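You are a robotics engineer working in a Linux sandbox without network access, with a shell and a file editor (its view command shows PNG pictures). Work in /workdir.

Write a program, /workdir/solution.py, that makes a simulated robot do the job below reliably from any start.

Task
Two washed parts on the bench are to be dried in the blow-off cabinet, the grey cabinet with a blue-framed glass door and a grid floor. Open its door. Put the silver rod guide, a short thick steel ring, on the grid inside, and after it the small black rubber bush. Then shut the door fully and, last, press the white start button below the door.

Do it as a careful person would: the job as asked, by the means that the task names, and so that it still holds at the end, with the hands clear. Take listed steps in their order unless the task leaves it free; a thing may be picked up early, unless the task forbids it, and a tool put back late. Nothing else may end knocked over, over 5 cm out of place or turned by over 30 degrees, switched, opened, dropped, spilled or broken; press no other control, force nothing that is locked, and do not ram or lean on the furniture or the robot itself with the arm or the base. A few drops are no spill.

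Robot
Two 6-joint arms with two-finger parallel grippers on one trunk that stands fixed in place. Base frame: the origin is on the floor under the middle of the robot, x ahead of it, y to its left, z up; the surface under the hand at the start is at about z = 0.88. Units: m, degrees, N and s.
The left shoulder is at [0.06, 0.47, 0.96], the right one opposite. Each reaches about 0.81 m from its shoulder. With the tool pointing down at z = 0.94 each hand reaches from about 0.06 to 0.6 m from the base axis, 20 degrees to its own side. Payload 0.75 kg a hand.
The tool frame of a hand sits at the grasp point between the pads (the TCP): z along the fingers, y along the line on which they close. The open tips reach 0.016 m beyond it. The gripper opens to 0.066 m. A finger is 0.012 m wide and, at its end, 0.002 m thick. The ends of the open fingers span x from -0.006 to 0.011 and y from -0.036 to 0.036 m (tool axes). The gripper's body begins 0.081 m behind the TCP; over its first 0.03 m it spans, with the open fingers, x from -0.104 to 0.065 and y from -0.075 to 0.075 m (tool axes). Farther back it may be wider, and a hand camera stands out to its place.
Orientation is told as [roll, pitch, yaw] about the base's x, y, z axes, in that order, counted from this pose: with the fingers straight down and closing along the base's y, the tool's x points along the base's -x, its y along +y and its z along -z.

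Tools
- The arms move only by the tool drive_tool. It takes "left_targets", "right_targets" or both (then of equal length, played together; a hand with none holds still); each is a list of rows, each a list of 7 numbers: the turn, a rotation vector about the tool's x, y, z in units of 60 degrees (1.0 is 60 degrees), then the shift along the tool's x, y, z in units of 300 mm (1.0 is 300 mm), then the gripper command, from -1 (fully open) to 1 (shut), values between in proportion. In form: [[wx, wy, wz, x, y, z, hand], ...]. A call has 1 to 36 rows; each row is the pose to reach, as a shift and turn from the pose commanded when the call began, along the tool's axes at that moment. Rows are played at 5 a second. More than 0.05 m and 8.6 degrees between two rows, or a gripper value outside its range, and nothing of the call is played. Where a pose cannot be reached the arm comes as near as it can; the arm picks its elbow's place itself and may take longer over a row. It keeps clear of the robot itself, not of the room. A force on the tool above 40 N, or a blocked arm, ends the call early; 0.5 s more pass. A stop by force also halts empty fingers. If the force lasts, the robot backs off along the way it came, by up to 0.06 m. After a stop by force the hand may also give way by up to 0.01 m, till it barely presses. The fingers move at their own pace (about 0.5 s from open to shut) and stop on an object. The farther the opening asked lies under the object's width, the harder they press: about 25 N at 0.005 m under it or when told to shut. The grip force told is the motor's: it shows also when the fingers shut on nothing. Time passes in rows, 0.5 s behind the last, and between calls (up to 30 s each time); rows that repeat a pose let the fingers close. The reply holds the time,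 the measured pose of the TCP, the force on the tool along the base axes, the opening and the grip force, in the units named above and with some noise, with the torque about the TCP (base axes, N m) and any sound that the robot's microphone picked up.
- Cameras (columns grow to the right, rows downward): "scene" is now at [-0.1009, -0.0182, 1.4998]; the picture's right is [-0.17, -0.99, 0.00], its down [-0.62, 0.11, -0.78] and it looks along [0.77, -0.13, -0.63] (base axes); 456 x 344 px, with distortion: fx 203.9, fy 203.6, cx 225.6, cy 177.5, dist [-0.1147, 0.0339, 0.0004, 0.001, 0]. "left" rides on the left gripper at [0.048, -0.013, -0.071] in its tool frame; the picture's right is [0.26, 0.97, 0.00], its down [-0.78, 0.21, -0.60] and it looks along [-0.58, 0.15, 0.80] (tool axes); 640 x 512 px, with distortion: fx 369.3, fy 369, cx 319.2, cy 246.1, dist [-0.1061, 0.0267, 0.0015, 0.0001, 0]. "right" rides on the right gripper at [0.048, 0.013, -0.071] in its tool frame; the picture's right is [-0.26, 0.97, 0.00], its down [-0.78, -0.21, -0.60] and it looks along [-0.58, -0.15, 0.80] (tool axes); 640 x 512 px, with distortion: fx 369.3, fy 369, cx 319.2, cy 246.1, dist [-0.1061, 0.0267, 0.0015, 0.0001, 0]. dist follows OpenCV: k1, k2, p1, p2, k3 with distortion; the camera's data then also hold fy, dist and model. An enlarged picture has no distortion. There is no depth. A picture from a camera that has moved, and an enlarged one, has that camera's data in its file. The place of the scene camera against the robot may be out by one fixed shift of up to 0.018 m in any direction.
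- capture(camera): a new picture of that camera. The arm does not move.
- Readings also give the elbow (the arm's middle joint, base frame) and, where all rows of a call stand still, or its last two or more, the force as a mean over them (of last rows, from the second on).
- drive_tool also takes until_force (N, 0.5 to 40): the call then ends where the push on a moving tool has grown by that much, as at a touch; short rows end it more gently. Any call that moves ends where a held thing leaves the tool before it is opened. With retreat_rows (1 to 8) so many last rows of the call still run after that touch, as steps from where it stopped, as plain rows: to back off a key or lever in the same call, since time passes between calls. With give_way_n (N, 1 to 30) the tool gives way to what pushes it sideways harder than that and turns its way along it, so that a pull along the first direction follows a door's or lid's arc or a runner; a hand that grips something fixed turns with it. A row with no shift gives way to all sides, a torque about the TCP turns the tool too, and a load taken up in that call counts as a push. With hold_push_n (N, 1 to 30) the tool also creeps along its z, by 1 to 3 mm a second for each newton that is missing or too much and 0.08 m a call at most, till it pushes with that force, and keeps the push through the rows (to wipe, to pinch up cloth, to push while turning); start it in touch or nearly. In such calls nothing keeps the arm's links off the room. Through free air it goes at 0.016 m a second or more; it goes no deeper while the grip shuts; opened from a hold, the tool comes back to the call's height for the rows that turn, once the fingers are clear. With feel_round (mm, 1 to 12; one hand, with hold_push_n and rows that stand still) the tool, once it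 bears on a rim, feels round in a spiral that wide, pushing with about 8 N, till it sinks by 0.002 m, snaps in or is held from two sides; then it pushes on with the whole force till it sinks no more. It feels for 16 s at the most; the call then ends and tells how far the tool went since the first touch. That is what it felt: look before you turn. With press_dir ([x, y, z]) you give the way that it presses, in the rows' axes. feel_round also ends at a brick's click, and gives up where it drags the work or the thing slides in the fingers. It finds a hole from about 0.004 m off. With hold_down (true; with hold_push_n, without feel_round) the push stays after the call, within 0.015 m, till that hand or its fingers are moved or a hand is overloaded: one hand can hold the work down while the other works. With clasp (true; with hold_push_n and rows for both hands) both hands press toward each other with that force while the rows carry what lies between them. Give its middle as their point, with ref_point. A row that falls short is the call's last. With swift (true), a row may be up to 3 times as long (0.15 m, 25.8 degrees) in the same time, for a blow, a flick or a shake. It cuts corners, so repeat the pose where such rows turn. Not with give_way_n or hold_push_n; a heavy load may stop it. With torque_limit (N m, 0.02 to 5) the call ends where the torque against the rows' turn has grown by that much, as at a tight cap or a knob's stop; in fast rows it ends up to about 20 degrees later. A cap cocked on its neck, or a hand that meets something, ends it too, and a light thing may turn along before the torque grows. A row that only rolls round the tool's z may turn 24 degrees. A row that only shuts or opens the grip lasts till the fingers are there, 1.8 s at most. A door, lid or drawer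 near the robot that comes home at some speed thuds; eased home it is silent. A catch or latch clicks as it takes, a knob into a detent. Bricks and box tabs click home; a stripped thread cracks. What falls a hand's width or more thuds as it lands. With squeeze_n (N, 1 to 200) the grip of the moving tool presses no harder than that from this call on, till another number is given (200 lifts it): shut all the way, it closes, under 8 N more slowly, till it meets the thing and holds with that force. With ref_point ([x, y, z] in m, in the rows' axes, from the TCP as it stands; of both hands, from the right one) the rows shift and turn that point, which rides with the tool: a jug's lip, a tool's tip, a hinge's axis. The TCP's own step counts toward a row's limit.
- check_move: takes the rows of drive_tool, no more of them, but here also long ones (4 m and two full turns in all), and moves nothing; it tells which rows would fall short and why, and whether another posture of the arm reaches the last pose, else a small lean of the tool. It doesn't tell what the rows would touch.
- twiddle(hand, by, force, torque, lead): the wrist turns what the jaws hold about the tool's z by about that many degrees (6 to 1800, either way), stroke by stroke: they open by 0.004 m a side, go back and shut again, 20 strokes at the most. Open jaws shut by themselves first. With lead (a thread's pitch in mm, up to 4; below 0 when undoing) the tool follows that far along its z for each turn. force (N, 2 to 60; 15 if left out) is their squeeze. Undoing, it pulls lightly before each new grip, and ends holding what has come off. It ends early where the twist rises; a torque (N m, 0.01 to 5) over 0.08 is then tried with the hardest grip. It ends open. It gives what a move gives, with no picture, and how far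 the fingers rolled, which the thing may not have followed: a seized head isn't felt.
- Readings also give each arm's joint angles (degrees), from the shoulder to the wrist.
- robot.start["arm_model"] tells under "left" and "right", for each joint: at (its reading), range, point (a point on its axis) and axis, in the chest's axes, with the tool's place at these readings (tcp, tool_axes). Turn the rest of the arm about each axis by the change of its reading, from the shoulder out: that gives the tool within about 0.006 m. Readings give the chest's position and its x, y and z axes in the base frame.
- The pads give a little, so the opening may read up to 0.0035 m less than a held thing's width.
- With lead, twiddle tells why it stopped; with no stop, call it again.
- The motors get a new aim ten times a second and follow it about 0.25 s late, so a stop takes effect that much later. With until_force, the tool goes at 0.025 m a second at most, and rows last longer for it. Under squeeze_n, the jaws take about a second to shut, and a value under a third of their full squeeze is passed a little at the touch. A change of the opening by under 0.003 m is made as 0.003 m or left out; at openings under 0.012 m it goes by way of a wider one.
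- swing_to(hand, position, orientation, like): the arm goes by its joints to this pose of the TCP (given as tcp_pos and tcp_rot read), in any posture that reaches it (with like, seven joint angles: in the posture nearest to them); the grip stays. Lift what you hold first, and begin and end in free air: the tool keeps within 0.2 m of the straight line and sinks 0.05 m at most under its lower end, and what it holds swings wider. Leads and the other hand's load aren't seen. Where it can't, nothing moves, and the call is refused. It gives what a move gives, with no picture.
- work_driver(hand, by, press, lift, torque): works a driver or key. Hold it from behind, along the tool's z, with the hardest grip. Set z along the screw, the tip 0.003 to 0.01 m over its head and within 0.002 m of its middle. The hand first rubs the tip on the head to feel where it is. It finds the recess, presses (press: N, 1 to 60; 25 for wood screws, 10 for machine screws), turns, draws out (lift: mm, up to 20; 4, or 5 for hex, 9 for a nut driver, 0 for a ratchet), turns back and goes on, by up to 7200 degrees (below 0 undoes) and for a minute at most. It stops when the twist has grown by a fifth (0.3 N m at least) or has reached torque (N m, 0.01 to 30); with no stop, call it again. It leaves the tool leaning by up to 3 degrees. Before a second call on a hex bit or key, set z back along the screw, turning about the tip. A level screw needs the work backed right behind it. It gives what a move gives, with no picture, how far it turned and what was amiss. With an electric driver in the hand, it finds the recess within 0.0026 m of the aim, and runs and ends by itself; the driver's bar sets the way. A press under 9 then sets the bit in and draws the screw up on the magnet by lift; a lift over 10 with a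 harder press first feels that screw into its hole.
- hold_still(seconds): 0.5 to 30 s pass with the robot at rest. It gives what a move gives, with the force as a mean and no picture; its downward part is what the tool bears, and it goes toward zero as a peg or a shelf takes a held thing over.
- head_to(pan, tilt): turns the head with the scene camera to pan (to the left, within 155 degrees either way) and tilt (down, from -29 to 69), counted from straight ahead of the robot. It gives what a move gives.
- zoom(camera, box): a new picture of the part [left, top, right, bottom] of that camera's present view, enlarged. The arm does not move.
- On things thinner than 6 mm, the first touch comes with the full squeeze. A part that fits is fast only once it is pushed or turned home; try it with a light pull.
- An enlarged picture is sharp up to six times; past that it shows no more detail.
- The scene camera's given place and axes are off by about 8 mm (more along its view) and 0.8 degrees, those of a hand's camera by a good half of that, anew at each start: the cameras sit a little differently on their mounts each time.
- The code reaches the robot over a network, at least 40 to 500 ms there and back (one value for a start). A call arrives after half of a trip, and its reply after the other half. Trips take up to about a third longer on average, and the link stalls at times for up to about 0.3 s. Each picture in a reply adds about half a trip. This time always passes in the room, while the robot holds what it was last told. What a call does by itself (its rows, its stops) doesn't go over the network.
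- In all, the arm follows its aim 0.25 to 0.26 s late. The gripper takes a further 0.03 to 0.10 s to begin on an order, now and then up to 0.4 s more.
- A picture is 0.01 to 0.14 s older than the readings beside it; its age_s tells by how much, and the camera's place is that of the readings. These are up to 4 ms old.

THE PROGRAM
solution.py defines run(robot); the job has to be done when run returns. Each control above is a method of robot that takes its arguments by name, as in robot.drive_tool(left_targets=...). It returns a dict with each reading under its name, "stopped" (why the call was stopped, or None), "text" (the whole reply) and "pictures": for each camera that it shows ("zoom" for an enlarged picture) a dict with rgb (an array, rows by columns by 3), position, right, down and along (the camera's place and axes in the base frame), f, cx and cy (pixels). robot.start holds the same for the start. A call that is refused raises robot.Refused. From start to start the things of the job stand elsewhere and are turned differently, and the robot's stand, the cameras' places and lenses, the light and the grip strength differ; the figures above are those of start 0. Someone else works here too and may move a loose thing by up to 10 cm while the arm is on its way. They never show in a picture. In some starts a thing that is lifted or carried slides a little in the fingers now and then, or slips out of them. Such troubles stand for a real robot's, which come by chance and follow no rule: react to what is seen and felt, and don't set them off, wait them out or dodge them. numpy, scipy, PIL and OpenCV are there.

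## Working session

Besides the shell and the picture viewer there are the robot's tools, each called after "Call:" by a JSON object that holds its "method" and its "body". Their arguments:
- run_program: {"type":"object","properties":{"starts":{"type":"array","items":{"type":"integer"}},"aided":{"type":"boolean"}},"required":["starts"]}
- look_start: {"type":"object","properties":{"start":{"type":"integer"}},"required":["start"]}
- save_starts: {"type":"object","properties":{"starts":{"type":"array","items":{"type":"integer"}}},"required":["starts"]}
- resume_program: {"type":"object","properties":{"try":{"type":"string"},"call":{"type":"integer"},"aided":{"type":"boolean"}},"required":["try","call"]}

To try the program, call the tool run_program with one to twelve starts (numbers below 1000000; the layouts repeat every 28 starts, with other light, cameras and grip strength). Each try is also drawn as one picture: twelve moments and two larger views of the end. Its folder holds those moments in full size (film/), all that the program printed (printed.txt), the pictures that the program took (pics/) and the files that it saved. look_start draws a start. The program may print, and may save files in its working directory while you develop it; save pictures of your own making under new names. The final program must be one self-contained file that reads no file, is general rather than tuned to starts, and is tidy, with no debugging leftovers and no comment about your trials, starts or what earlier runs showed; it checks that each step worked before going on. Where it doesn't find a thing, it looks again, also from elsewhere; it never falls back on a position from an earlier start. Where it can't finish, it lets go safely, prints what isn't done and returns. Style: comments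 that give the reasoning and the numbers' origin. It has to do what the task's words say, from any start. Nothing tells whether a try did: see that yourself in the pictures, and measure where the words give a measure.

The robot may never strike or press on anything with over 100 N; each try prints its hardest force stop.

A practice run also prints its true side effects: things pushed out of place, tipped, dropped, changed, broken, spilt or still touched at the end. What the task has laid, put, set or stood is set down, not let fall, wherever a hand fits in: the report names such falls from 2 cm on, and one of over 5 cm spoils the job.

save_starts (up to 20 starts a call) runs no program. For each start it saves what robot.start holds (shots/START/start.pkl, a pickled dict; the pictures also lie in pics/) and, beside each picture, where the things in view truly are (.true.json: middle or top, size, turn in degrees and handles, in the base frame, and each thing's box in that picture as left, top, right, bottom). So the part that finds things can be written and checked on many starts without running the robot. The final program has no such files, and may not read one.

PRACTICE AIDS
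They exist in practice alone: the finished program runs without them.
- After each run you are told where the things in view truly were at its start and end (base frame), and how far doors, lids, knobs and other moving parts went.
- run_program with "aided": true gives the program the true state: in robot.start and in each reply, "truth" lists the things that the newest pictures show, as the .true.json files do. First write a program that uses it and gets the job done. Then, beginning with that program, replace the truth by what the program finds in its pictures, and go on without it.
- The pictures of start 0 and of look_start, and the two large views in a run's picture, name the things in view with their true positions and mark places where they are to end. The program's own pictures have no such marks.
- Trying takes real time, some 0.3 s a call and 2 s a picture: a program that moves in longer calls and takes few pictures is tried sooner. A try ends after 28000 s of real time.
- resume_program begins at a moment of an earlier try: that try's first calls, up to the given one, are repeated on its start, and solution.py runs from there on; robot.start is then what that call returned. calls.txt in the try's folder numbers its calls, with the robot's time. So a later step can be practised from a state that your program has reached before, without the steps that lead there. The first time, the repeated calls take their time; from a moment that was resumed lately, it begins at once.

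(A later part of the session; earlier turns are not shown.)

```bash
cd /workdir/dev && cat p2_vision.py
```

```text
# --------------------------------------------------------------------------------- vision

class View:
    """A picture with its lens and the pose of its camera (x right, y down, z along)."""

    def __init__(self, picture):
        self.rgb = np.asarray(picture["rgb"], np.float32)
        axes = np.column_stack([picture["right"], picture["down"], picture["along"]])
        self.pose = frame(picture["position"], Rotation.from_matrix(axes).as_matrix())
        self.focal = np.array([picture["f"], picture.get("fy", picture["f"])], float)
        self.centre = np.array([picture["cx"], picture["cy"]], float)
        self.distortion = np.array(picture.get("dist", np.zeros(5)), float)
        self.size = np.array(self.rgb.shape[1::-1])
        self.hidden = np.zeros(self.rgb.shape[:2], bool)

    def project(self, points, pose=None):
        pose = self.pose if pose is None else pose
        local = (np.asarray(points, float) - pose[:3, 3]) @ pose[:3, :3]
        # Points behind the camera are thrown far outside the picture.
        x, y = np.moveaxis(np.where(local[..., 2:] > 0.01, local[..., :2], 1.0)
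                           / np.maximum(local[..., 2:], 0.01), -1, 0)
        k1, k2, p1, p2, k3 = self.distortion
        r2 = np.minimum(x * x + y * y, 3.0)
        radial = 1 + r2 * (k1 + r2 * (k2 + r2 * k3))
        return np.stack([x * radial + 2 * p1 * x * y + p2 * (r2 + 2 * x * x),
                         y * radial + 2 * p2 * x * y + p1 * (r2 + 2 * y * y)],
                        -1) * self.focal + self.centre

    def normals(self, points, along, outward, pose=None):
        """Pixels of edge points and the unit normals there that point out of the thing."""
        pixels = self.project(points, pose)
        tangent = self.project(points + 0.001 * along, pose) - pixels
        normal = unit(tangent[..., ::-1] * [1, -1])
        side = ((self.project(points + 0.001 * outward, pose) - pixels) * normal).sum(-1)
        return pixels, normal * np.where(side < 0, -1, 1)[..., None]

    def pixels_per_metre(self, point):
        return self.focal[0] / max((point - self.pose[:3, 3]) @ self.pose[:3, 2], 0.02)

    def masked(self, image):
        return np.where(self.hidden, np.nan, image)

    def blueness(self):
        """About 0.35 on the blue paint and under 0.12 on grey, however bright the light is."""
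        rgb = cv2.GaussianBlur(self.rgb, (0, 0), 0.8)
        return self.masked((rgb[..., 2] - rgb[..., :2].mean(-1)) / (rgb.sum(-1) + 30))

    def log_brightness(self, blur=1.0):
        return self.masked(np.log(cv2.GaussianBlur(self.rgb.max(-1), (0, 0), blur) + 15))


def sample(image, pixels):
    """The image's values at these pixels; NaN outside it."""
    return map_coordinates(image, [pixels[..., 1], pixels[..., 0]], order=1, cval=np.nan)


def contrast(image, pixels, normals, gap):
    """How much the image falls from `gap` pixels inside each edge point to as far outside."""
    return np.nan_to_num(sample(image, pixels - gap * normals)
                         - sample(image, pixels + gap * normals))


def fit_edges(image, outline, start, spread, reaches, least_step, signed=True):
    """Adjust the parameters of outline(x) -> (pixels, normals) till it lies on the image's edges.

    `spread` tells how far each parameter may be from zero, `reaches` how many pixels to search
    in each round. Returns the parameters and which points found an edge within 1.5 pixels.
    """
    x, spread = np.array(start, float), np.array(spread, float)
    for reach in reaches:
        pixels, normals = outline(x)
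        offsets = np.arange(-reach, reach + 0.1, 0.25)
        steps = contrast(image, pixels[:, None] + offsets[:, None] * normals[:, None],
                         normals[:, None], 1.5)
        steps = steps if signed else np.abs(steps)
        # Of two like edges the nearer one is the likelier.
        best = (steps * (1 - 0.5 * (offsets / (reach + 1)) ** 2)).argmax(1)
        found = steps[np.arange(len(best)), best] > least_step
        edges = pixels + offsets[best, None] * normals

        def misses(x):
            return ((outline(x)[0] - edges) * normals).sum(1)

        # Far out, misses count little, so that strays cannot pull the fit away.
        scale = max(1.0, reach / 5)

        def residuals(x):
            miss = misses(x)[found] / scale
            return np.r_[miss / (1 + miss ** 2) ** 0.3, x / spread]

        x = least_squares(residuals, x, x_scale=spread, max_nfev=12).x
    return x, found & (np.abs(misses(x)) < 1.5)


def plate_edges(corners, front, back, spacing):
    """Points round a plate's face, its thickness, and the directions along and out of it.

    The corners (y, z) run so that the plate lies on their left; round a hole they run backward.
    """
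    corners = np.array([[front, y, z] for y, z in corners])
    rows = []
    for corner, side in zip(corners, np.roll(corners, -1, 0) - corners):
        count = max(1, round(np.linalg.norm(side) / spacing))
        rows += [(corner + (k + 0.5) / count * side, [back - front, 0, 0], unit(side),
                  np.cross(unit(side), [1, 0, 0])) for k in range(count)]
    return np.array(rows).transpose(1, 0, 2)


def rectangle(y, z):
    return [(y[0], z[0]), (y[1], z[0]), (y[1], z[1]), (y[0], z[1])]


def circle(radius, count):
    angles = np.linspace(0, 2 * np.pi, count, endpoint=False)
    return radius * np.column_stack([np.cos(angles), np.sin(angles)])


DOOR_EDGES = np.hstack([plate_edges(rectangle(*DOOR[1:]), *DOOR[0], 0.012),
                        plate_edges(rectangle(*WINDOW)[::-1], *DOOR[0], 0.012)])
PANEL_EDGES = np.hstack([plate_edges(PANEL, -0.003, -0.003, 0.007)] + [
    plate_edges(middle + circle(0.015, 16)[::-1], -0.006, -0.006, 0.007) for middle in BEZELS])


def blue_outline(view, plates, camera=None):
    """Borders of blue plates, given as (edges, frame), as (pixels, normals) in the view."""
    points, depth, along, outward = np.concatenate(
        [edges @ pose[:3, :3].T + np.eye(4)[0, :, None, None] * pose[:3, 3]
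         for edges, pose in plates], 1)
    front, normals = view.normals(points, along, outward, camera)
    back = view.project(points + depth, camera)
    # A plate is blue on its sides too, so the border is its front or its back edge,
    # whichever stands out farther.
    return np.where((((back - front) * normals).sum(1) > 0)[:, None], back, front), normals


def cabinet_outline(view, cabinet, angle, camera=None):
    return blue_outline(view, [(DOOR_EDGES, swung(cabinet, angle)), (PANEL_EDGES, cabinet)],
                        camera)


def blue_support(blue, outline, gap):
    """Share of an outline that has blue inside and none outside (a step of 0.15 counts fully)."""
    return np.clip(contrast(blue, *outline, gap) / 0.15, -1, 1).mean()


def search_cabinet(view):
    """Rough pose of the shut cabinet anywhere within the arms' reach, and its support."""
    blue = view.blueness()
    poses = [frame([x, y, 0], turn("z", yaw))
             for x in np.arange(0.30, 0.70, 0.02) for y in np.arange(-0.2, 0.5, 0.015)
             for yaw in (-16, -8, 0, 8, 16)]
    # Frame bars are 45 mm wide; looking 15 mm to each side bridges the grid's steps.
    scores = [blue_support(blue, blue_outline(view, [(DOOR_EDGES[:, ::4], pose)]),
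                           0.015 * view.pixels_per_metre(apply(pose, HANDLE))) for pose in poses]
    return poses[np.argmax(scores)], max(scores)


def fit_cabinet(view, cabinet):
    """Fit the shut cabinet. Returns its pose, the camera's true pose and the share that fits.

    The cabinet stands level on a bench of known height, so what the picture says against that
    is put down to the camera's height and lean.
    """
    def unpack(x):
        return nudged(cabinet, np.r_[x[:2], 0, 0, 0, x[2]]), \
            nudged(view.pose, np.r_[0, 0, x[3:], 0])

    def outline(x):
        pose, camera = unpack(x)
        return cabinet_outline(view, pose, 0, camera)

    reach = 0.025 * view.pixels_per_metre(apply(cabinet, HANDLE))
    x, fits = fit_edges(view.blueness(), outline, np.zeros(6), [0.05, 0.05, 8, 0.015, 1, 1],
                        (reach, reach, reach / 2, reach / 4, 2, 2), 0.07)
    return *unpack(x), fits.mean()


def fit_door(view, cabinet, angles):
    """Which of these angles the door stands at, refined, and the share of its outline that fits."""
    blue = view.blueness()
    gap = max(2.0, 0.006 * view.pixels_per_metre(apply(cabinet, HANDLE)))
    rough = max(angles, key=lambda angle: blue_support(
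        blue, blue_outline(view, [(DOOR_EDGES, swung(cabinet, angle))]), gap))
    # The camera's pose may yield a little; the fixed panel and the hinge side hold it in place.
    x, fits = fit_edges(
        blue, lambda x: cabinet_outline(view, cabinet, rough + x[0], nudged(view.pose, x[1:])),
        np.zeros(7), [5, 0.002, 0.002, 0.002, 0.15, 0.15, 0.15], (2 * gap, gap, 2, 2), 0.07)
    return rough + x[0], fits[:DOOR_EDGES.shape[1]].mean()


def best_shift(image, pixels, normals, reach, step, gap):
    """Score and shift (in pixels) at which an outline has the most contrast across it."""
    shifts = np.mgrid[-reach:reach + 1:step, -reach:reach + 1:step].reshape(2, -1).T
    scores = np.clip(contrast(image, pixels + shifts[:, None], normals, gap), -1, 1).sum(1)
    return scores.max(), shifts[scores.argmax()]


def fit_camera(view, cabinet, angle, angle_spread):
    """True pose of a hand camera and the door's angle from the blue edges.

    Also returns how many of the outline's points fit, and how many are in the picture.
    """
    def outline(x):
        return cabinet_outline(view, cabinet, angle + x[6], nudged(view.pose, x[:6]))

    # The hand may be 6 degrees off, which is 40 pixels: too far for edges to find each other.
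    # So the outline is first slid over the picture, at several ranges.
    blue = view.blueness()
    tries = []
    for depth in (-0.02, -0.01, 0, 0.01, 0.02):
        ahead = depth * view.pose[:3, 2]
        pixels, normals = outline(np.r_[ahead, 0, 0, 0, 0])
        near = np.all((pixels > -64) & (pixels < view.size + 64), 1)
        score, shift = best_shift(blue / 0.15, pixels[near], normals[near], 64, 4, 6)
        right, down = np.degrees(shift / view.focal)
        tries.append((score, (*ahead, *view.pose[:3, :3] @ [down, -right, 0], 0)))
    fitted = [fit_edges(blue, outline, start, [0.012] * 3 + [3] * 3 + [angle_spread],
                        (24, 16, 10, 6, 3, 3), 0.06) for _, start in sorted(tries)[-3:]]
    x, fits = max(fitted, key=lambda fit: fit[1].sum())
    in_view = np.isfinite(sample(blue, outline(x)[0])).sum()
    return nudged(view.pose, x[:6]), angle + x[6], int(fits.sum()), in_view


def fit_mount(view):
    """True pose of a hand camera in its tool frame, from the outline of the open fingers.

    view.pose is the nominal pose in the tool frame. Also returns the share that fits.
    """
    points, along, outward = [], [], []
    for corners in (FINGER, FINGER * [1, -1, 1]):
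        for a, b, count, out in zip(corners, corners[1:], (14, 6, 14),
                                    ([1, 0, 0], [0, 0, 1], [-1, 0, 0])):
            points += [a + share * (b - a) for share in np.linspace(0.15, 0.85, count)]
            along += [unit(b - a)] * count
            outward += [out] * count
    edges = np.array(points), np.array(along), np.array(outward)

    def outline(x):
        return view.normals(*edges, nudged(view.pose, x))

    # The mount is up to 12 mm off each way; try them all roughly before fitting.
    darkness = -view.log_brightness()
    tries = []
    for depth in np.arange(-0.012, 0.0121, 0.003):
        ahead = depth * view.pose[:3, 2]
        score, shift = best_shift(darkness, *outline(np.r_[ahead, 0, 0, 0]), 60, 3, 4)
        aside = view.pose[:3, :2] @ shift / view.pixels_per_metre(TIP - ahead)
        tries.append((score, tuple(ahead - aside)))
    x, fits = fit_edges(darkness, outline, [*max(tries)[1], 0, 0, 0],
                        [0.003] * 3 + [0.35] * 3, (8, 5, 3), 0.2)
    return nudged(view.pose, x), fits.mean()


class Part:
    """A round part with a brass-lined bore, given by its profile [(radius, height), ...]."""

    def __init__(self, name, profile, bore, dark, tip_height):
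        self.name, self.profile, self.bore, self.dark = name, np.array(profile), bore, dark
        self.tip_height = tip_height    # where the fingertips hold it, above its foot
        self.radius, self.height = self.profile.max(0)

    def standing(self, place, floor):
        """Its frame (origin in its middle, z along its axis) when it stands upright."""
        return frame([place[0], place[1], floor + self.height / 2])

    def points(self):
        """Points round its rims, in its own frame."""
        return np.array([[x, y, z - self.height / 2] for radius, z in self.profile[[0, 1, -2, -1]]
                         for x, y in circle(radius, 8)])

    def fallen(self, place, floor):
        """Its frames upside down and on its side, where it leans on the rims of its two ends."""
        (r0, z0), (r1, z1) = self.profile[1], self.profile[-2]
        lean = np.arctan2(r0 - r1, z1 - z0)
        middle = r0 * np.cos(lean) - (self.height / 2 - z0) * np.sin(lean)
        return [self.standing(place, floor) @ frame(axes=turn("x", 180))] + [
            frame([place[0], place[1], floor + middle], turn("yz", 90 + np.degrees(lean), yaw))
            for yaw in range(0, 360, 20)]

    def edges(self, eye):
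        """Its edges as seen from `eye`, in its own frame: points, tangents, outward directions."""
        eye = eye + [0, 0, self.height / 2]
        bearing = np.arctan2(eye[1], eye[0])
        angles = bearing + np.radians(np.arange(0, 360, 12))
        radial = np.column_stack([np.cos(angles), np.sin(angles), 0 * angles])
        up = np.array([0.0, 0.0, 1.0])
        rims = [*self.profile, *itertools.product(self.bore, (0, self.height))]
        rows = [(radius * out + z * up, np.cross(up, out), out)
                for radius, z in rims for out in radial]
        for (radius, bottom), (_, top) in zip(self.profile, self.profile[1:]):
            graze = np.arccos(min(1.0, radius / max(np.hypot(*eye[:2]), 1e-6)))
            for angle in (bearing - graze, bearing + graze):
                out = np.array([np.cos(angle), np.sin(angle), 0])
                rows += [(radius * out + z * up, up, out)
                         for z in np.arange(bottom + 0.002, top - 0.002, 0.002)]
        points, along, outward = np.array(rows).transpose(1, 0, 2)
        # An edge is hidden where the sight line to it passes through the part.
        steps = np.arange(0.0005, 0.04, 0.001)[:, None]
        sight = points[:, None] + steps * unit(eye - points)[:, None]
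        girth = np.interp(sight[..., 2], self.profile[:, 1], self.profile[:, 0], 0, 0)
        seen = (np.hypot(sight[..., 0], sight[..., 1]) > girth - 1e-4).all(1)
        return points[seen] - [0, 0, self.height / 2], along[seen], outward[seen]

    def edges_at(self, pose, view):
        points, along, outward = self.edges(apply(np.linalg.inv(pose), view.pose[:3, 3]))
        return apply(pose, points), along @ pose[:3, :3].T, outward @ pose[:3, :3].T


# Profiles fitted to close-ups. The guide is held by its boss, the fingertips 5 mm clear of its
# flange; the bush is held low on its waist, so that its upper lip lies over the pads.
GUIDE = Part("rod guide", [(0.0205, 0), (0.0205, 0.0077), (0.0195, 0.0087), (0.0144, 0.0087),
                           (0.0144, 0.021), (0.0134, 0.022)], (0.0061, 0.0074), False, 0.0135)
BUSH = Part("rubber bush", [(0.0148, 0), (0.016, 0.003), (0.0144, 0.006), (0.0144, 0.024),
                            (0.016, 0.027), (0.0148, 0.030)], (0.0047, 0.008), True, 0.011)


def edge_field(view, blur):
    """Edge direction at each pixel as (cos 2a, sin 2a), weighted from 0 (none) to 1 (clear).

    Polished steel mirrors the bench, so its edges are faint and of either sign: only their
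    direction is used, and anything well above the picture's grain counts as an edge.
    """
    smooth = cv2.GaussianBlur(view.rgb, (0, 0), blur)
    gx, gy = cv2.Sobel(smooth, -1, 1, 0) / 8, cv2.Sobel(smooth, -1, 0, 1) / 8
    power = (gx * gx + gy * gy).sum(-1)
    floor = max(12 * np.percentile(power, 30), (2.0 / blur) ** 2)
    return [view.masked(cv2.GaussianBlur(term.sum(-1) / (power + floor), (0, 0), 0.6 * blur))
            for term in (gx * gx - gy * gy, 2 * gx * gy)]


def edge_support(field, pixels, normals):
    nx, ny = normals[..., 0], normals[..., 1]
    return np.nan_to_num(sample(field[0], pixels) * (nx * nx - ny * ny)
                         + sample(field[1], pixels) * 2 * nx * ny).mean(-1)


def shade(view, brightness, middles):
    """Brightness of a part's body over that of its surroundings, for each of these places."""
    ring = circle(1, 12) @ view.pose[:3, :2].T
    inner, outer = (np.median(np.nan_to_num(
        sample(brightness, view.project(middles[:, None] + radius * ring)), nan=4.5), 1)
        for radius in (0.011, 0.028))
    return np.exp(inner - outer)


def match_part(view, part, centre, reach, floor, fallen=False, room=None):
    """Score and pose of the best match within `reach` (in x and y) of `centre` on a level floor.

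    With a room, only places count where the part has something under it and is inside nothing.
    """
    # Blur and grid go together: one millimetre or so, but no finer than the pixels.
    scale = view.pixels_per_metre(np.r_[centre[:2], floor])
    field, brightness = edge_field(view, max(0.8, 0.0005 * scale)), view.log_brightness()
    best = (0.0, None)
    # The part looks alike within a 60 mm tile, so one outline is slid over each tile.
    tiles = [np.arange(-r, r, 0.06) + min(r, 0.03) for r in np.broadcast_to(reach, 2)]
    half = np.minimum(reach, 0.03) * np.ones(2)
    slides = np.array([[x, y, 0] for x in np.arange(-half[0], half[0], 0.0015)
                       for y in np.arange(-half[1], half[1], 0.0015)])
    for offset in itertools.product(*tiles):
        place = np.add(centre[:2], offset)
        pixel = view.project(np.r_[place, floor])
        if np.any(pixel < -0.04 * scale) or np.any(pixel > view.size + 0.04 * scale):
            continue
        middles = np.r_[place, floor + part.height / 2] + slides
        # Black rubber is under 0.65 of the bench's brightness, steel about as bright as it.
        likely = (shade(view, brightness, middles) < 0.65) == part.dark
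        if room:
            likely &= np.abs(room.distances(middles) - 0.014) < 0.006
        likely = slides[likely]
        if not len(likely):
            continue
        for pose in part.fallen(place, floor) if fallen else [part.standing(place, floor)]:
            points, along, outward = part.edges_at(pose, view)
            scores = edge_support(field, view.project(points + likely[:, None]),
                                  view.normals(points, along, outward)[1])
            if scores.max() > best[0]:
                best = (scores.max(), shifted(pose, likely[scores.argmax()]))
    return best


def refine_part(view, part, pose, height_spread):
    """Fit the part's place in all three directions; its size in the picture gives the range."""
    points, along, outward = part.edges_at(pose, view)
    reach = max(2.0, 0.0015 * view.pixels_per_metre(pose[:3, 3]))
    x, _ = fit_edges(view.log_brightness(0.8), lambda x: view.normals(points + x, along, outward),
                     np.zeros(3), [0.02, 0.02, height_spread], (reach, reach, reach / 2), 0.04,
                     signed=False)
    return shifted(pose, x)
```

```bash
cd /workdir/dev && cat p3_arm.py
```

```text
# ------------------------------------------------------------------------------- the arms

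def shell(x, y, z, step=0.0125):
    """Points over the faces of a box."""
    axes = [np.linspace(a, b, int(np.ceil((b - a) / step)) + 1) for a, b in (x, y, z)]
    points = np.array(list(itertools.product(*axes)))
    return points[((points == points.min(0)) | (points == points.max(0))).any(1)]


def finger_points(opening):
    """Edges of the two fingers, which grow from 10 x 2 mm at the tip to 65 x 42 mm at the root."""
    return np.array([[x, side * (opening / 2 + y), TIP[2] - back]
                     for back in np.linspace(0, 0.097, 9) for side in (-1, 1)
                     for x in (-0.0025 - 0.33 * back, 0.0077 + 0.24 * back)
                     for y in (0, 0.002 + 0.41 * back)])


# The gripper's body with its rails, the camera on its +x side and the bracket on its -x side.
HAND_POINTS = np.vstack([shell((-0.035, 0.045), (-0.075, 0.075), (-0.111, -0.081), 0.02),
                         shell((0.04, 0.065), (0.0, 0.026), (-0.09, -0.066), 0.02),
                         shell((-0.104, -0.04), (-0.025, 0.025), (-0.135, -0.088), 0.02)])
LINK_RADIUS = 0.04
HEAD_POST = np.array([-0.21, 0.0])


class Room:
    """What the arms must keep clear of, as boxes (frame, x, y and z ranges).

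    The floor that the hand is working on is left out by sinking it 30 mm.
    """

    def __init__(self, cabinet, angle, parts=(), floor=None):
        base, door = np.eye(4), swung(cabinet, angle)
        bench, grid = (z - 0.03 * (z == floor) for z in (BENCH_Z, GRID_Z))
        boxes = [
            (cabinet, (BENCH_EDGE_X, 0.6), (-1.5, 0.06), (0.8, bench)),
            (cabinet, (0, 0.34), DOOR[1], (0.8, grid)),                     # plinth and grid
            (cabinet, (-0.013, 0), (-0.27, -0.15), (0.9, 0.93)),            # buttons
            (cabinet, (0.015, 0.34), (-0.418, -0.398), DOOR[2]),            # side walls
            (cabinet, (0.015, 0.34), (-0.018, 0.002), DOOR[2]),
            (cabinet, (0.015, 0.34), DOOR[1], (1.30, 1.32)),                # roof
            (cabinet, (0.14, 0.34), DOOR[1], (1.25, 1.30)),                 # nozzle bar
            (door, *DOOR),
            (door, (-0.044, 0), (-0.402, -0.39), (1.105, 1.22)),            # handle
            (cabinet, (-0.005, 0.5), (-1.3, -0.565), (0.8, 1.6)),           # drill, to the right
            (cabinet, (-0.046, 0), (-0.602, -0.584), (1.18, 1.35)),         # its handle
            (cabinet, (-0.014, 0), (-0.87, -0.745), (0.9, 0.93)),           # its buttons
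            (cabinet, (-0.11, 0.5), (0.12, 1.2), (0.0, 0.95)),              # salt spray chamber
            (cabinet, (0.05, 0.5), (0.12, 0.45), (0.9, 1.08)),              # glassware on it
            (base, (-0.25, 0.16), (-0.62, 0.62), (0, 0.835)),               # own platform
            (base, HEAD_POST[0] + np.array([-0.03, 0.03]), (-0.03, 0.03), (0.8, 1.6)),
            (base, (-0.27, -0.08), (-0.1, 0.1), (1.45, 1.65))]              # own head
        boxes += [(pose, *np.outer([part.radius, part.radius, part.height / 2], [-1, 1]))
                  for part, pose in parts]
        self.cabinet = cabinet
        self.inverses = np.array([np.linalg.inv(box[0]) for box in boxes])
        self.ranges = np.array([box[1:] for box in boxes], float)

    def distances(self, points):
        """Distance of each point from the nearest box; negative inside one."""
        local = points @ self.inverses[:, :3, :3].transpose(0, 2, 1) + self.inverses[:, None, :3, 3]
        out = np.maximum(self.ranges[:, None, :, 0] - local, local - self.ranges[:, None, :, 1])
        return (np.linalg.norm(np.maximum(out, 0), axis=2) + np.minimum(out.max(2), 0)).min(0)


class Arm:
    """One arm. Poses given to it are true poses; `error` nudges a read pose onto the true one."""

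    def __init__(self, robot, side):
        self.robot, self.side = robot, side
        model = robot.start["arm_model"][side]
        points = np.array(model["point"])
        self.shoulder = points[1] + robot.start["chest position"]
        upper, fore, hand = points[3] - points[1], points[5] - points[3], model["tcp"] - points[5]
        self.upper, self.fore, self.hand = np.linalg.norm([upper, fore, hand], axis=1)
        # The shoulder reads zero with the upper arm this many degrees above level.
        self.upright = np.degrees(np.arcsin(upper[2] / self.upper)) + model["at"][1]
        self.limits = np.array(model["range"])[[0, 1, 3, 4, 5, 6]]
        self.error, self.clicks, self.adrift = np.zeros(6), 0, False
        self.take(robot.start)
        self.command, self.wanted_opening = self.read, FULL_OPENING
        self.load = np.zeros((0, 3))    # points of a held part, in tool axes

    def take(self, reply):
        self.reply = reply
        self.read = frame(reply[f"{self.side}_tcp_pos"], tool_axes(*reply[f"{self.side}_tcp_rot"]))
        self.opening = reply[f"{self.side}_opening"]
        self.clicks += "click" in str(reply.get("heard"))

    @property
    def pose(self):
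        return nudged(self.read, self.error)

    @property
    def tip(self):
        return apply(self.pose, TIP)

    def posture(self, pose):
        """Pan, rise of upper arm and forearm, and the three wrist angles; None if out of reach."""
        wrist = backed(pose, self.hand)[:3, 3] - self.shoulder
        span = np.linalg.norm(wrist)
        if not 0.1 < span < self.upper + self.fore:
            return None
        rise = np.arcsin(wrist[2] / span)
        at_shoulder, at_wrist = (np.arccos((a * a + span * span - b * b) / (2 * a * span))
                                 for a, b in ((self.upper, self.fore), (self.fore, self.upper)))
        pan, upper, fore = np.degrees([np.arctan2(wrist[1], wrist[0]), rise + at_shoulder,
                                       rise - at_wrist])
        m = turn("ZY", pan, -fore).T @ pose[:3, [2, 1, 0]] * [1, 1, -1]
        return np.r_[pan, upper, fore, np.degrees([np.arctan2(m[1, 0], -m[2, 0]),
                     np.arccos(np.clip(m[0, 0], -1, 1)), np.arctan2(m[0, 1], m[0, 2])])]

    def links(self, posture):
        """Elbow, wrist and tool pose at this posture."""
        pan, upper, fore = posture[:3]
        forearm = turn("ZY", pan, -fore)
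        elbow = self.shoulder + self.upper * turn("ZY", pan, -upper)[:, 0]
        wrist = elbow + self.fore * forearm[:, 0]
        axes = (forearm @ turn("XYX", *posture[3:]) * [1, 1, -1])[:, ::-1]
        return elbow, wrist, frame(wrist + self.hand * axes[:, 2], axes)

    def ease(self, posture):
        """Degrees to spare before a joint's end or a posture in which the arm steers badly."""
        if posture is None:
            return -90.0
        pan, upper, fore, roll, bend, twist = posture
        joints = np.array([pan, self.upright - upper, 90 - self.upright + upper - fore,
                           roll, bend, twist])
        off_axis = np.hypot(*(self.links(posture)[1] - self.shoulder)[:2])
        # Small moves need wide swings with the wrist or the elbow straight, with the wrist rolled
        # over, and near the pan axis.
        return min((joints - self.limits[:, 0]).min(), (self.limits[:, 1] - joints).min(),
                   bend, (upper - fore - 15) / 1.5, 125 - abs(roll), 300 * (off_axis - 0.05))

    def clearance(self, room, posture, opening=None):
        """Least distance of the arm, its hand and its load from the room and from itself."""
        elbow, wrist, pose = self.links(posture)
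        fingers = finger_points(self.opening if opening is None else opening)
        hand = apply(pose, np.vstack([HAND_POINTS, fingers, self.load]))
        links = np.vstack([np.linspace(elbow, wrist, 12),
                           np.linspace(wrist, backed(pose, 0.14)[:3, 3], 4)])
        own = np.vstack([np.linspace(self.shoulder - [0, 0, 0.12], self.shoulder, 5),
                         np.linspace(self.shoulder, elbow, 8)])
        radii = np.r_[[0.065] * 5, [LINK_RADIUS] * 8]
        return min(room.distances(hand).min(), room.distances(links).min() - LINK_RADIUS,
                   (np.linalg.norm(hand[:, None] - own, axis=2) - radii).min())

    def comfort(self, room, poses, opening):
        """The worst of these poses: 1 stands for 25 mm of clearance and 18 degrees of ease."""
        postures = [self.posture(pose) for pose in poses]
        ease = min(map(self.ease, postures)) / 18
        if ease <= 0:
            return ease - 1
        return min(ease, *(self.clearance(room, q, opening) / 0.025 for q in postures))

    def play(self, poses, **options):
        """Send these true poses as rows. Returns why the arm was stopped, or None."""
        grip = float(np.clip(1 - 2 * self.wanted_opening / FULL_OPENING, -1, 1))
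        aims = [nudged(pose, -self.error) for pose in poses]
        for first in range(0, len(aims), 36):
            batch = aims[first:first + 36]
            steps = [np.linalg.inv(self.command) @ aim for aim in batch]
            rows = [np.r_[rotvec_of(step[:3, :3]) / 60, step[:3, 3] / 0.3, grip].tolist()
                    for step in steps]
            self.take(self.robot.drive_tool(**{f"{self.side}_targets": rows}, **options))
            if self.reply["stopped"]:
                self.command, self.adrift = self.read, True
                return self.reply["stopped"]
            self.command = batch[-1]
        return None

    def regain_aim(self):
        """After a stop the motors' aim is known only to a centimetre; in free air, set it anew."""
        if self.adrift:
            angles = Rotation.from_matrix(self.command[:3, :3] @ tool_axes(0, 0, 0))
            self.take(self.robot.swing_to(
                hand=self.side, position=self.command[:3, 3].tolist(),
                orientation=angles.as_euler("xyz", degrees=True).tolist(),
                like=list(self.reply[f"{self.side}_joint angles"])))
            self.adrift = False

    @property
    def aim(self):
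        """The true pose that the motors are asked for."""
        return nudged(self.command, self.error)

    def move(self, *poses, speed=0.12, rest=1, **options):
        """Go along straight lines through these poses, at 5 rows a second."""
        rows = [self.aim]
        for pose in poses:
            start = rows[-1]
            step = difference(pose, start)
            count = int(np.ceil(max(5 * np.linalg.norm(step[:3]) / speed,
                                    np.linalg.norm(step[3:]) / 6, 1)))
            rows += [nudged(start, step * (k + 1) / count) for k in range(count)]
        return self.play(rows[1:] + rows[-1:] * rest, **options)

    def settle(self, pose, tolerance=0.002, speed=0.06, **options):
        """Move to the pose and make up for what friction leaves the arm short of it."""
        stopped = self.move(pose, speed=speed, **options)
        for _ in range(3):
            miss = pose[:3, 3] - self.pose[:3, 3]
            if stopped or np.linalg.norm(miss) < tolerance:
                break
            # Friction holds the arm back by 12 mm at most; more would only press on something.
            lead = self.aim[:3, 3] + miss - pose[:3, 3]
            lead *= min(1.0, 0.012 / np.linalg.norm(lead))
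            stopped = self.move(shifted(pose, lead), speed=speed, **options)
        return stopped

    def grip(self, opening):
        self.wanted_opening = opening
        self.play([self.aim] * 3)

    def sweep(self, postures):
        """Postures along straight lines in joint space, at most 30 mm and 6 degrees apart."""
        path = [postures[0]]
        for a, b in zip(postures, postures[1:]):
            probes = [self.links(q)[2] for q in np.linspace(a, b, 7)]
            steps = np.array([difference(*pair) for pair in zip(probes[1:], probes)])
            count = max(6 * np.linalg.norm(steps[:, :3], axis=1).max() / 0.03,
                        np.linalg.norm(steps[:, 3:], axis=1).max(), np.abs(b - a).max() / 8, 1)
            path += list(np.linspace(a, b, int(np.ceil(count)) + 1)[1:])
        return path

    def plan(self, room, goal, margin=0.025):
        """Shortest of a set of detours to the goal that keeps the margin, or else the widest."""
        start = self.aim
        ends = [self.posture(start), self.posture(goal)]
        if ends[0] is None or ends[1] is None:
            raise Failed(f"the {self.side} hand cannot reach {goal[:3, 3].round(3)}")
        # A way that starts or ends close to something cannot keep more than that.
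        margin = min(margin, *(self.clearance(room, end) - 0.002 for end in ends))

        def detours(pose, end, other):
            # Back off from this end, or take on the other end's shape before swinging round.
            vias = [self.posture(shifted(backed(pose, back), room.cabinet[:3, :3] @ [-out, 0, up]))
                    for back, out, up in itertools.product((0, 0.07), (0, 0.05, 0.1),
                                                           (-0.06, 0, 0.06, 0.13))]
            vias += [np.r_[pan, other[1:]] for pan in np.linspace(end[0], other[0], 4)[:3]]
            return [(via, self.links(via)[2][:3, 3]) for via in vias
                    if self.ease(via) > 5 and self.clearance(room, via) >= margin]

        def length(pair):
            corners = [start[:3, 3], pair[0][1], pair[1][1], goal[:3, 3]]
            return np.linalg.norm(np.diff(corners, axis=0), axis=1).sum()

        def width(path, floor):
            least = np.inf
            for posture in path[len(path) // 2:] + path[:len(path) // 2]:
                least = min(least, self.clearance(room, posture))
                if least < floor:
                    break
            return least

        best = self.sweep(ends)
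        widest = width(best, -np.inf)
        if widest < margin:
            pairs = itertools.product(detours(start, *ends), detours(goal, *ends[::-1]))
            for (leave, _), (arrive, _) in sorted(pairs, key=length):
                path = self.sweep([ends[0], leave, arrive, ends[1]])
                clear = width(path, widest)
                if clear > widest:
                    best, widest = path, clear
                if widest >= margin:
                    break
        if widest < min(margin, 0.008) - 0.002:
            raise Failed(f"no clear way for the {self.side} hand to {goal[:3, 3].round(3)}")
        return [self.links(posture)[2] for posture in best[1:]]

    def travel(self, room, goal):
        """Go to the goal through free air."""
        stopped = self.play(self.plan(room, goal) + [goal])
        if stopped:
            raise Failed(f"the {self.side} arm was stopped on its way: {stopped}")
```

```bash
cd /workdir/dev && cat p4_job.py
```

```text
# -------------------------------------------------------------------------------- the job

AJAR = 42       # the handle is pulled this far; beyond it the wrist would near the head's post
WIDE_OPEN = 92
NEARLY_SHUT = 28
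SEEN, SURE = 0.3, 0.5
LOOK_FROM = (0.075, 0.035, 0.0)
PICK_OPENING = 0.054
CARRY_HEIGHT = 0.035


class Job:
    def __init__(self, robot):
        self.robot = robot
        self.right, self.left = Arm(robot, "right"), Arm(robot, "left")
        self.cabinet, self.angle = None, 0.0
        self.places = {}                # where each part was last seen
        self.doubted = set()            # parts whose place the head has been asked to confirm
        self.tilt, self.taken_at = None, None   # the tool's tilt and pose at the last grasp
        self.head_fix = np.eye(3)       # turn of the scene camera on its mount
        self.head_lift = np.zeros(3)
        self.mount_fix, self.mount_share = np.eye(4), 0.0
        self.mount = None               # the right hand's camera in its tool frame

    # -- looking

    def glance(self, point, width):
        """Turn the head to a point and return a picture that spans `width` there."""
        start = self.robot.start["pictures"]["scene"]
        offset = point[:2] - HEAD_POST
        ahead = np.linalg.norm(offset) - np.linalg.norm(start["position"][:2] - HEAD_POST)
        below = start["position"][2] - point[2]
        self.robot.head_to(pan=float(np.degrees(np.arctan2(offset[1], offset[0]))),
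                           tilt=float(np.clip(np.degrees(np.arctan2(below, ahead)), -25, 68)))
        size = np.array(start["rgb"].shape[1::-1])
        half = start["f"] * width / 2 / np.hypot(ahead, below) * size / size[0]
        view = self.enlarge("scene", np.array([start["cx"], start["cy"]]), half, size)
        view.pose = frame(view.pose[:3, 3] + self.head_lift, view.pose[:3, :3] @ self.head_fix)
        return view

    def enlarge(self, camera, centre, half, size):
        box = np.r_[np.maximum(centre - half, 0), np.minimum(centre + half, size)]
        reply = self.robot.zoom(camera=camera, box=[int(edge) for edge in box])
        return View(reply["pictures"]["zoom"])

    def hand_view(self):
        """Picture of the right hand's camera at its true pose, with the fingers blanked out."""
        arm = self.right
        view = View(self.robot.capture(camera="right")["pictures"]["right"])
        if self.mount_share < 0.93 and arm.opening > FULL_OPENING - 0.001:
            self.calibrate_mount(view, arm.read)
        view.pose = arm.pose @ self.mount
        fingers = finger_points(arm.opening)
        fingers = fingers[fingers[:, 2] > -0.05]
        hidden = np.zeros(view.hidden.shape, np.uint8)
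        for side in (-1, 1):
            pixels = view.project(fingers[side * fingers[:, 1] >= 0], self.mount)
            cv2.fillConvexPoly(hidden, cv2.convexHull(pixels.astype(np.int32)), 1)
        if len(arm.load):
            pixels = view.project(arm.load, self.mount)
            cv2.fillConvexPoly(hidden, cv2.convexHull(pixels.astype(np.int32)), 1)
        view.hidden = cv2.dilate(hidden, np.ones((9, 9))) > 0
        return view

    def calibrate_mount(self, view, tool):
        view.pose = np.linalg.inv(tool) @ view.pose
        mount, share = fit_mount(view)
        if share >= self.mount_share:
            self.mount, self.mount_share = mount if share > 0.7 else view.pose, share

    def sight_cabinet(self, angle_spread=0.01):
        """Learn the right hand's error from its view of the cabinet. False if too little fits."""
        arm, view = self.right, self.hand_view()
        # Only the sideways error carries over from posture to posture, as it is mostly the
        # cabinet's. Where the picture leaves the rest open, the readings are the best guess.
        view.pose = nudged(arm.read, arm.error * [1, 1, 0, 0, 0, 0]) @ self.mount
        camera, angle, fitting, in_view = fit_camera(view, self.cabinet, self.angle, angle_spread)
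        error = difference(camera @ np.linalg.inv(self.mount), arm.read)
        if (fitting < max(30, 0.5 * in_view) or np.linalg.norm(error[:3]) > 0.06
                or np.linalg.norm(error[3:]) > 10):
            return False
        arm.error, self.angle = error, angle
        return True

    def find_cabinet(self):
        view = View(self.robot.start["pictures"]["scene"])
        for pan, tilt in ((0, 38), (-25, 35), (25, 35), (0, 25), (None, None)):
            rough, support = search_cabinet(view)
            if support > 0.6:
                close = self.glance(apply(rough, [0, -0.208, 1.1]), 0.75)
                self.cabinet, camera, share = fit_cabinet(close, rough)
                if share > 0.6:
                    self.head_lift = camera[:3, 3] - close.pose[:3, 3]
                    self.head_fix = close.pose[:3, :3].T @ camera[:3, :3]
                    self.calibrate_mount(View(self.robot.start["pictures"]["right"]),
                                         self.right.read)
                    return
            if pan is not None:
                self.robot.head_to(pan=pan, tilt=tilt)
                view = View(self.robot.capture(camera="scene")["pictures"]["scene"])
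        raise Failed("the cabinet with the blue door is not in sight")

    def see_door(self, expected):
        """Measure the door's angle, looking first where it is expected."""
        for guess, width in ((expected, 0.8), (45, 1.2), (0, 0.8), (90, 1.2)):
            view = self.glance(apply(swung(self.cabinet, guess), [0, -0.21, 1.13]), width)
            angle, share = fit_door(view, self.cabinet, np.arange(0, 111, 1.0))
            if share > 0.3:
                self.angle = angle
                return angle
        raise Failed("the door's outline cannot be made out")

    # -- moving about

    def room(self, without=None, floor=None):
        return Room(self.cabinet, self.angle,
                    [item for item in self.places.items() if item[0] is not without], floor)

    def local(self, pose):
        """Where the pose's origin lies in the cabinet's frame."""
        return apply(np.linalg.inv(self.cabinet), pose[:3, 3])

    def trail(self):
        """How far the right hand is held back from its aim on its way toward the cabinet."""
        return self.local(self.right.aim)[0] - self.local(self.right.pose)[0]

    def at_cabinet(self, tip, tilt, yaw):
        return self.cabinet @ tip_pose(tip, tilt, yaw)

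    def at_door(self, angle, tip, tilt, yaw):
        """Like at_cabinet, but the tip (not the yaw) is given in the frame of the opened door."""
        return self.at_cabinet(turn("z", -angle) @ tip, tilt, yaw)

    def park(self, height=1.08):
        """Put the right hand where it hides neither the bench nor the cabinet from the head."""
        goal = tip_pose([self.cabinet[0, 3] - 0.16, self.right.shoulder[1], height], 20, 0)
        if np.linalg.norm(difference(goal, self.right.aim)[:3]) > 0.005:
            self.right.travel(self.room(), goal)
            self.right.regain_aim()

    # -- the door

    def pull_handle(self):
        arm = self.right

        def on_handle(angle):
            # The bar lies 14 mm behind the fingertips. The hand keeps its heading while the
            # round bar turns between the pads, as the wrist could not follow the door round.
            yaw = 20 - 0.25 * angle
            tip = turn("z", -angle) @ HANDLE + 0.014 * turn("z", yaw)[:, 0]
            return self.at_cabinet(tip, 62, yaw)

        arm.grip(FULL_OPENING)
        arm.travel(self.room(), backed(on_handle(self.angle), 0.13))
        spread = 0.01 if self.angle < 1 else 2
        self.sight_cabinet(spread)
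        arm.move(backed(on_handle(self.angle), 0.07))
        self.sight_cabinet(spread)
        arm.wanted_opening = 0.045
        arm.settle(on_handle(self.angle), 0.004)
        arm.grip(0)
        if 0.006 < arm.opening < 0.018:
            arm.move(*map(on_handle, np.linspace(self.angle, self.angle + 6, 4)[1:]), speed=0.03)
            arm.move(*map(on_handle, np.linspace(self.angle + 6, AJAR, 10)[1:]), speed=0.08)
        arm.grip(0.036)
        arm.move(backed(arm.aim, 0.07), speed=0.08)
        self.see_door(AJAR)

    def push_open(self):
        """Reach round the door's free edge and push its frame from the inside."""
        arm = self.right

        def behind(angle, gap, radius=0.388):
            return self.at_door(angle, [DOOR[0][1] + gap, -radius, 1.16], 62, 75 + angle / 10)

        arm.grip(0)
        arm.travel(self.room(), self.at_door(self.angle, [-0.02, -0.5, 1.16], 55, 50))
        arm.travel(self.room(), behind(self.angle, 0.045))
        arm.move(*(behind(angle, 0) for angle in np.linspace(self.angle, WIDE_OPEN - 6, 12)),
                 behind(WIDE_OPEN - 5, 0), speed=0.07, rest=0)
        arm.move(behind(WIDE_OPEN, 0), speed=0.03)
        arm.move(behind(WIDE_OPEN, 0.07))
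        self.angle = WIDE_OPEN
        self.park()
        self.see_door(WIDE_OPEN)

    def open_door(self):
        # The hand starts out close to the drill's guard, so it first draws straight back.
        self.right.move(shifted(self.right.aim, -0.06 * self.cabinet[:3, 0]))
        for _ in range(5):
            if self.angle < 30:
                self.pull_handle()
            else:
                self.push_open()
            if self.angle > WIDE_OPEN - 10:
                return
        raise Failed(f"the door stays at {self.angle:.0f} degrees")

    def swing_back(self):
        """Push the open door back with the left hand, which is on its outer side."""
        arm, home = self.left, self.left.aim

        def outside(angle, gap):
            return self.at_door(angle, [-gap, -0.26, 1.033], 57, -angle - 15)

        # It goes as far as it reaches with ease, but leaves the catch to the right hand.
        end = next((angle for angle in range(12, NEARLY_SHUT, 2)
                    if arm.ease(arm.posture(outside(angle, 0))) > 20), NEARLY_SHUT)
        arm.grip(0)
        arm.travel(self.room(), outside(self.angle, 0.05))
        arm.move(*(outside(angle, 0) for angle in np.linspace(self.angle, end + 6, 14)),
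                 speed=0.05, rest=0)
        arm.move(outside(end, 0), speed=0.02)
        arm.move(outside(end, 0.06))
        self.angle = end
        arm.travel(self.room(), home)
        self.see_door(end)

    def press_home(self):
        """Push the door shut at its top corner, with the tool nearly level and so at its stiffest."""
        arm = self.right

        def outside(angle, gap):
            return self.at_door(angle, [-gap, -0.38, 1.285], 80, 5)

        arm.grip(0)
        arm.travel(self.room(), outside(self.angle, 0.05))
        clicks = arm.clicks
        arm.move(*(outside(angle, 0) for angle in np.linspace(self.angle, min(self.angle, 6), 6)),
                 speed=0.04, rest=0)
        arm.move(outside(0, 0.02), speed=0.02, rest=0)
        # The arm gives 1 mm for about 3 N here and trails by 4 mm in free air. So 7 mm is a light
        # touch on a latched door, and 13 mm is the 25 N that a stiff catch may need.
        for gap in np.arange(0.012, -0.04, -0.004):
            stopped = arm.move(outside(0, gap), speed=0.02)
            if stopped or self.trail() > (0.0055 if arm.clicks > clicks else 0.013):
                break
        arm.move(outside(0, 0.08))
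        self.angle = 0
        self.park()
        self.see_door(0)

    def shut_door(self):
        for _ in range(5):
            if self.angle > NEARLY_SHUT + 12:
                self.swing_back()
            else:
                self.press_home()
                if self.angle < 0.8:
                    return
        raise Failed(f"the door stays open by {self.angle:.1f} degrees")


    # -- the parts

    def find_part(self, part):
        """Look where the part was last seen, then all over the bench and the grid."""
        spots = [apply(self.cabinet, [-0.07, y, BENCH_Z]) for y in (-0.5, -0.29, -0.08, -0.71)]
        spots += [apply(self.cabinet, [0.12, y, GRID_Z]) for y in (-0.29, -0.12)]
        last = self.places.pop(part, None)
        if last is not None:
            spots.insert(0, np.r_[last[:2, 3], floor_under(last)])

        def matches():
            views = []
            for spot in spots:
                # At 0.3 m across, the picture is enlarged six times and at its sharpest.
                views.append(self.glance(spot + [0, 0, 0.015], 0.3))
                yield match_part(views[-1], part, spot, 0.15, spot[2], False, self.room())
            for spot, view in zip(spots, views):
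                yield match_part(view, part, spot, 0.15, spot[2], True, self.room())

        # The second round has the arm elsewhere, in case it stood in the way.
        for height in (1.08, 1.2):
            self.park(height)
            score, pose = choose(matches(), SURE)
            if score > SEEN:
                self.places[part] = pose
                return
        raise Failed(f"the {part.name} is not in sight")

    def on_grid(self, part):
        x, y, z = self.local(self.places[part])
        return z > GRID_Z and x > 0.045 and -0.378 < y < -0.038

    def grasp_pose(self, part, pose, tilt, yaw):
        # The fingertips go 4 mm past the part's axis, so that it crosses the middle of the pads.
        height = part.tip_height if pose[2, 2] > 0.9 else 0.009
        tip = np.r_[pose[:2, 3], floor_under(pose) + height] + 0.004 * turn("z", yaw)[:, 0]
        return tip_pose(tip, tilt, yaw)

    def bearing(self, point):
        offset = point[:2] - self.right.shoulder[:2]
        return np.degrees(np.arctan2(offset[1], offset[0]))

    def best_grasp(self, part, tilt):
        """Comfort and tool pose of the best way to take the part with the tool at this tilt."""
        pose = self.places[part]
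        room = self.room(part, floor_under(pose))
        yaws = self.bearing(pose[:3, 3]) + np.array(sorted(range(-60, 61, 6), key=abs))
        if abs(pose[2, 2]) < 0.9:
            # Lying on its side, it is taken square across or square by its ends.
            axis = np.degrees(np.arctan2(pose[1, 2], pose[0, 2]))
            yaws = yaws[np.abs((yaws - axis + 45) % 90 - 45) < 13]
        return choose((self.right.comfort(room, [grasp, backed(grasp, LOOK_FROM[0])], PICK_OPENING),
                       grasp) for yaw in yaws for grasp in [self.grasp_pose(part, pose, tilt, yaw)])

    def way_in(self, down):
        """Poses before the cabinet and over the slot, from which the hand comes down to `down`."""
        over = shifted(down, [0, 0, CARRY_HEIGHT])
        heading = unit(down[:3, 2] * [1, 1, 0])
        depth = self.local(over @ frame(TIP))[0] + 0.05
        return shifted(over, -heading * depth / (heading @ self.cabinet[:3, 0])), over

    def best_slot(self, part, tilt):
        """Comfort, place and tool pose of the best way to set the part down at this tilt."""
        room = self.room(part, GRID_Z)
        # The guide goes to the left of the bush, so that the arm need not reach over it. Both
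        # stand wholly on the grid, which begins 40 mm behind the door.
        across = (-0.19, -0.205, -0.22) if part is GUIDE else (-0.27, -0.285, -0.255)
        slots = [part.standing(apply(self.cabinet, [x, y, 0]), GRID_Z)
                 for y in across for x in (0.10, 0.085)]
        return choose((self.right.comfort(room, [down, *self.way_in(down)], 0.044), slot, down)
                      for slot in slots for aside in (0, -10, -20, -30)
                      for down in [self.grasp_pose(part, slot, tilt,
                                                   self.bearing(slot[:3, 3]) + aside)])

    def sight_part(self, part, reach):
        """Find the part in the hand's picture and put any miss down to the hand. Returns the miss."""
        view, known = self.hand_view(), self.places[part]
        fallen, floor = known[2, 2] < 0.9, floor_under(known)
        # The hand's height is uncertain too, and that changes the part's size in the picture.
        score, pose = choose((match_part(view, part, known[:3, 3], reach, floor + rise, fallen)
                              for rise in reach * np.linspace(-0.5, 0.5, 5)), np.inf)
        if score < SEEN:
            raise Failed(f"the {part.name} is not where it was")
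        miss = known[:3, 3] - refine_part(view, part, pose, 0.01)[:3, 3]
        # The hand is seldom 20 mm out. Before believing more, let the head look once again.
        if np.linalg.norm(miss) > 0.02 and part not in self.doubted:
            self.doubted.add(part)
            raise Failed(f"the {part.name} seems to be {1000 * np.linalg.norm(miss):.0f} mm aside")
        self.right.error[:3] += miss
        return miss

    def holding(self):
        return self.right.wanted_opening == 0 and 0.015 < self.right.opening < 0.045

    def pick(self, part):
        arm, pose = self.right, self.places[part]
        # The part stays upright only if it is set down at the tilt at which it was taken.
        _, self.tilt, grasp = choose(
            (min(comfort, self.best_slot(part, tilt)[0]), tilt, grasp)
            for tilt in (41, 45, 37, 49, 53, 33) for comfort, grasp in [self.best_grasp(part, tilt)])
        arm.wanted_opening = FULL_OPENING
        arm.travel(self.room(), backed(grasp, LOOK_FROM[0]))
        self.sight_part(part, 0.04)
        arm.wanted_opening = PICK_OPENING
        for distance in LOOK_FROM[1:]:
            if arm.settle(backed(grasp, distance)):
                raise Failed(f"the hand met something on its way down to the {part.name}")
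            miss = self.sight_part(part, 0.015)
        if np.linalg.norm(miss) > 0.002:
            arm.settle(grasp)
        arm.grip(0)
        if not self.holding():
            raise Failed(f"the fingers shut to {1000 * arm.opening:.0f} mm, not on the {part.name}")
        arm.load, self.taken_at = apply(np.linalg.inv(arm.pose) @ pose, part.points()), grasp
        arm.move(shifted(grasp, [0, 0, 0.03]), shifted(backed(grasp, 0.02), [0, 0, 0.045]), speed=0.06)

    def lower(self, down):
        """Lower the hand till what it holds bears on the floor, then take the weight off again."""
        arm = self.right
        arm.move(shifted(down, [0, 0, 0.008]), speed=0.04)
        heights = [arm.pose[2, 3]]
        for depth in np.arange(-0.004, 0.035, 0.004):
            stopped = arm.move(shifted(down, [0, 0, -depth]), speed=0.02)
            heights.append(arm.pose[2, 3])
            # Going down, the arm follows step for step until the part stands on something.
            if stopped or len(heights) > 2 and heights[-3] - heights[-1] < 0.003:
                break
        else:
            raise Failed("no floor was felt under the part")
        arm.move(shifted(arm.aim, [0, 0, arm.pose[2, 3] - arm.aim[2, 3] - 0.003]), speed=0.03)

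    def let_go(self):
        arm = self.right
        arm.grip(arm.opening + 0.018)
        arm.load = np.zeros((0, 3))
        arm.move(shifted(arm.aim, [0, 0, CARRY_HEIGHT]), speed=0.06, rest=0)

    def place(self, part):
        arm = self.right
        _, slot, down = self.best_slot(part, self.tilt)
        before, over = self.way_in(down)
        # From here the hand's camera sees the panel past the part.
        arm.travel(self.room(part), self.at_cabinet([-0.075, -0.27, 1.035], self.tilt, 25))
        self.sight_cabinet(2)
        if arm.move(before, over, speed=0.08) or not self.holding():
            raise Failed(f"the {part.name} did not get into the cabinet")
        self.places[part] = slot
        self.lower(down)
        self.let_go()
        arm.move(shifted(before, [0, 0, 0.035]), speed=0.08)

    def put_in(self, part):
        """Go on until the part is seen on the grid, wherever it gets to in between."""
        for _ in range(10):
            if not self.holding():
                self.right.load = np.zeros((0, 3))
                self.find_part(part)
                if self.on_grid(part):
                    return
            try:
                if not self.holding():
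                    self.pick(part)
                self.place(part)
            except Failed as trouble:
                print(f"Trying again: {trouble}")
                self.back_off()
        raise Failed(f"the {part.name} could not be set on the grid")

    def load_cabinet(self):
        self.find_part(BUSH)    # the hand has to keep clear of it while it takes the guide
        # Setting the bush down could disturb the guide, so that is looked at once more.
        for part in (GUIDE, BUSH, GUIDE):
            self.put_in(part)

    def back_off(self):
        """Come away from whatever the right hand is at, letting go of all but a part."""
        arm = self.right
        if not self.holding():
            arm.grip(PICK_OPENING)
        if arm.clearance(self.room(), arm.posture(arm.aim)) < 0.02:
            arm.move(shifted(backed(arm.aim, 0.03), [0, 0, 0.02]), speed=0.06)

    # -- the button

    def press_start(self, firmness):
        arm = self.right

        def facing(gap):
            # Leaning 56 degrees, the hand clears both the bench and the door. Its foremost point
            # is then the fingertips' upper corner, 3 mm ahead of their middle and 4 mm above it.
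            return self.at_cabinet(START_BUTTON - [gap + 0.003, 0, 0.003], 56, 8)

        # Open fingers leave the panel in view; they shut only for the last 35 mm.
        arm.wanted_opening = FULL_OPENING
        arm.travel(self.room(), shifted(facing(0.075), [0, 0, 0.04]))
        sighted = self.sight_cabinet()
        arm.settle(shifted(facing(0.04), [0, 0, 0.005]))
        if self.sight_cabinet() or sighted:
            clicks = arm.clicks
            arm.grip(0)
            arm.settle(facing(0.01))
            start = arm.aim
            # The button travels 4 mm and then clicks; the arm gives 1 mm for about 3 N.
            for depth in np.arange(0.006, 0.035, 0.003):
                if (arm.clicks > clicks or self.trail() > firmness
                        or arm.move(shifted(start, depth * self.cabinet[:3, 0]), speed=0.02)):
                    break
        arm.move(shifted(facing(0.03), [0, 0, 0.02]), shifted(facing(0.05), [0, 0, 0.05]))
        self.park()

    def lamps(self):
        """How bright the amber and the green lamp are against the blank display."""
        view = self.glance(apply(self.cabinet, [0, -0.208, 0.95]), 0.3)
        brightness = view.rgb.mean(-1)
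        patch = np.mgrid[0:1, -0.005:0.0051:0.001, -0.005:0.0051:0.001].reshape(3, -1).T
        *lamps, display = (np.nanpercentile(
            sample(brightness, view.project(apply(self.cabinet, spot + patch))), 70)
            for spot in (*LAMPS, DISPLAY))
        return np.array(lamps) / display

    def start_cycle(self):
        dark = self.lamps()
        for firmness in (0.006, 0.008, 0.012, 0.012):
            self.press_start(firmness)
            if (self.lamps() - dark).max() > 0.3:
                return
        raise Failed("no lamp lights up after pressing START")

    def give_up(self):
        """Stand a part that is still held back where it came from, and take the hand away."""
        self.back_off()
        if self.holding():
            self.right.travel(Room(self.cabinet, self.angle), shifted(self.taken_at, [0, 0, 0.04]))
            self.lower(self.taken_at)
            self.let_go()
        self.park()


def choose(options, enough=1.0):
    """The first of these (merit, ...) tuples that is good enough, or else the best of them."""
    best = None
    for option in options:
        if best is None or option[0] > best[0]:
            best = option
        if option[0] >= enough:
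            break
    return best


def floor_under(pose):
    return GRID_Z if pose[2, 3] > GRID_Z else BENCH_Z
```

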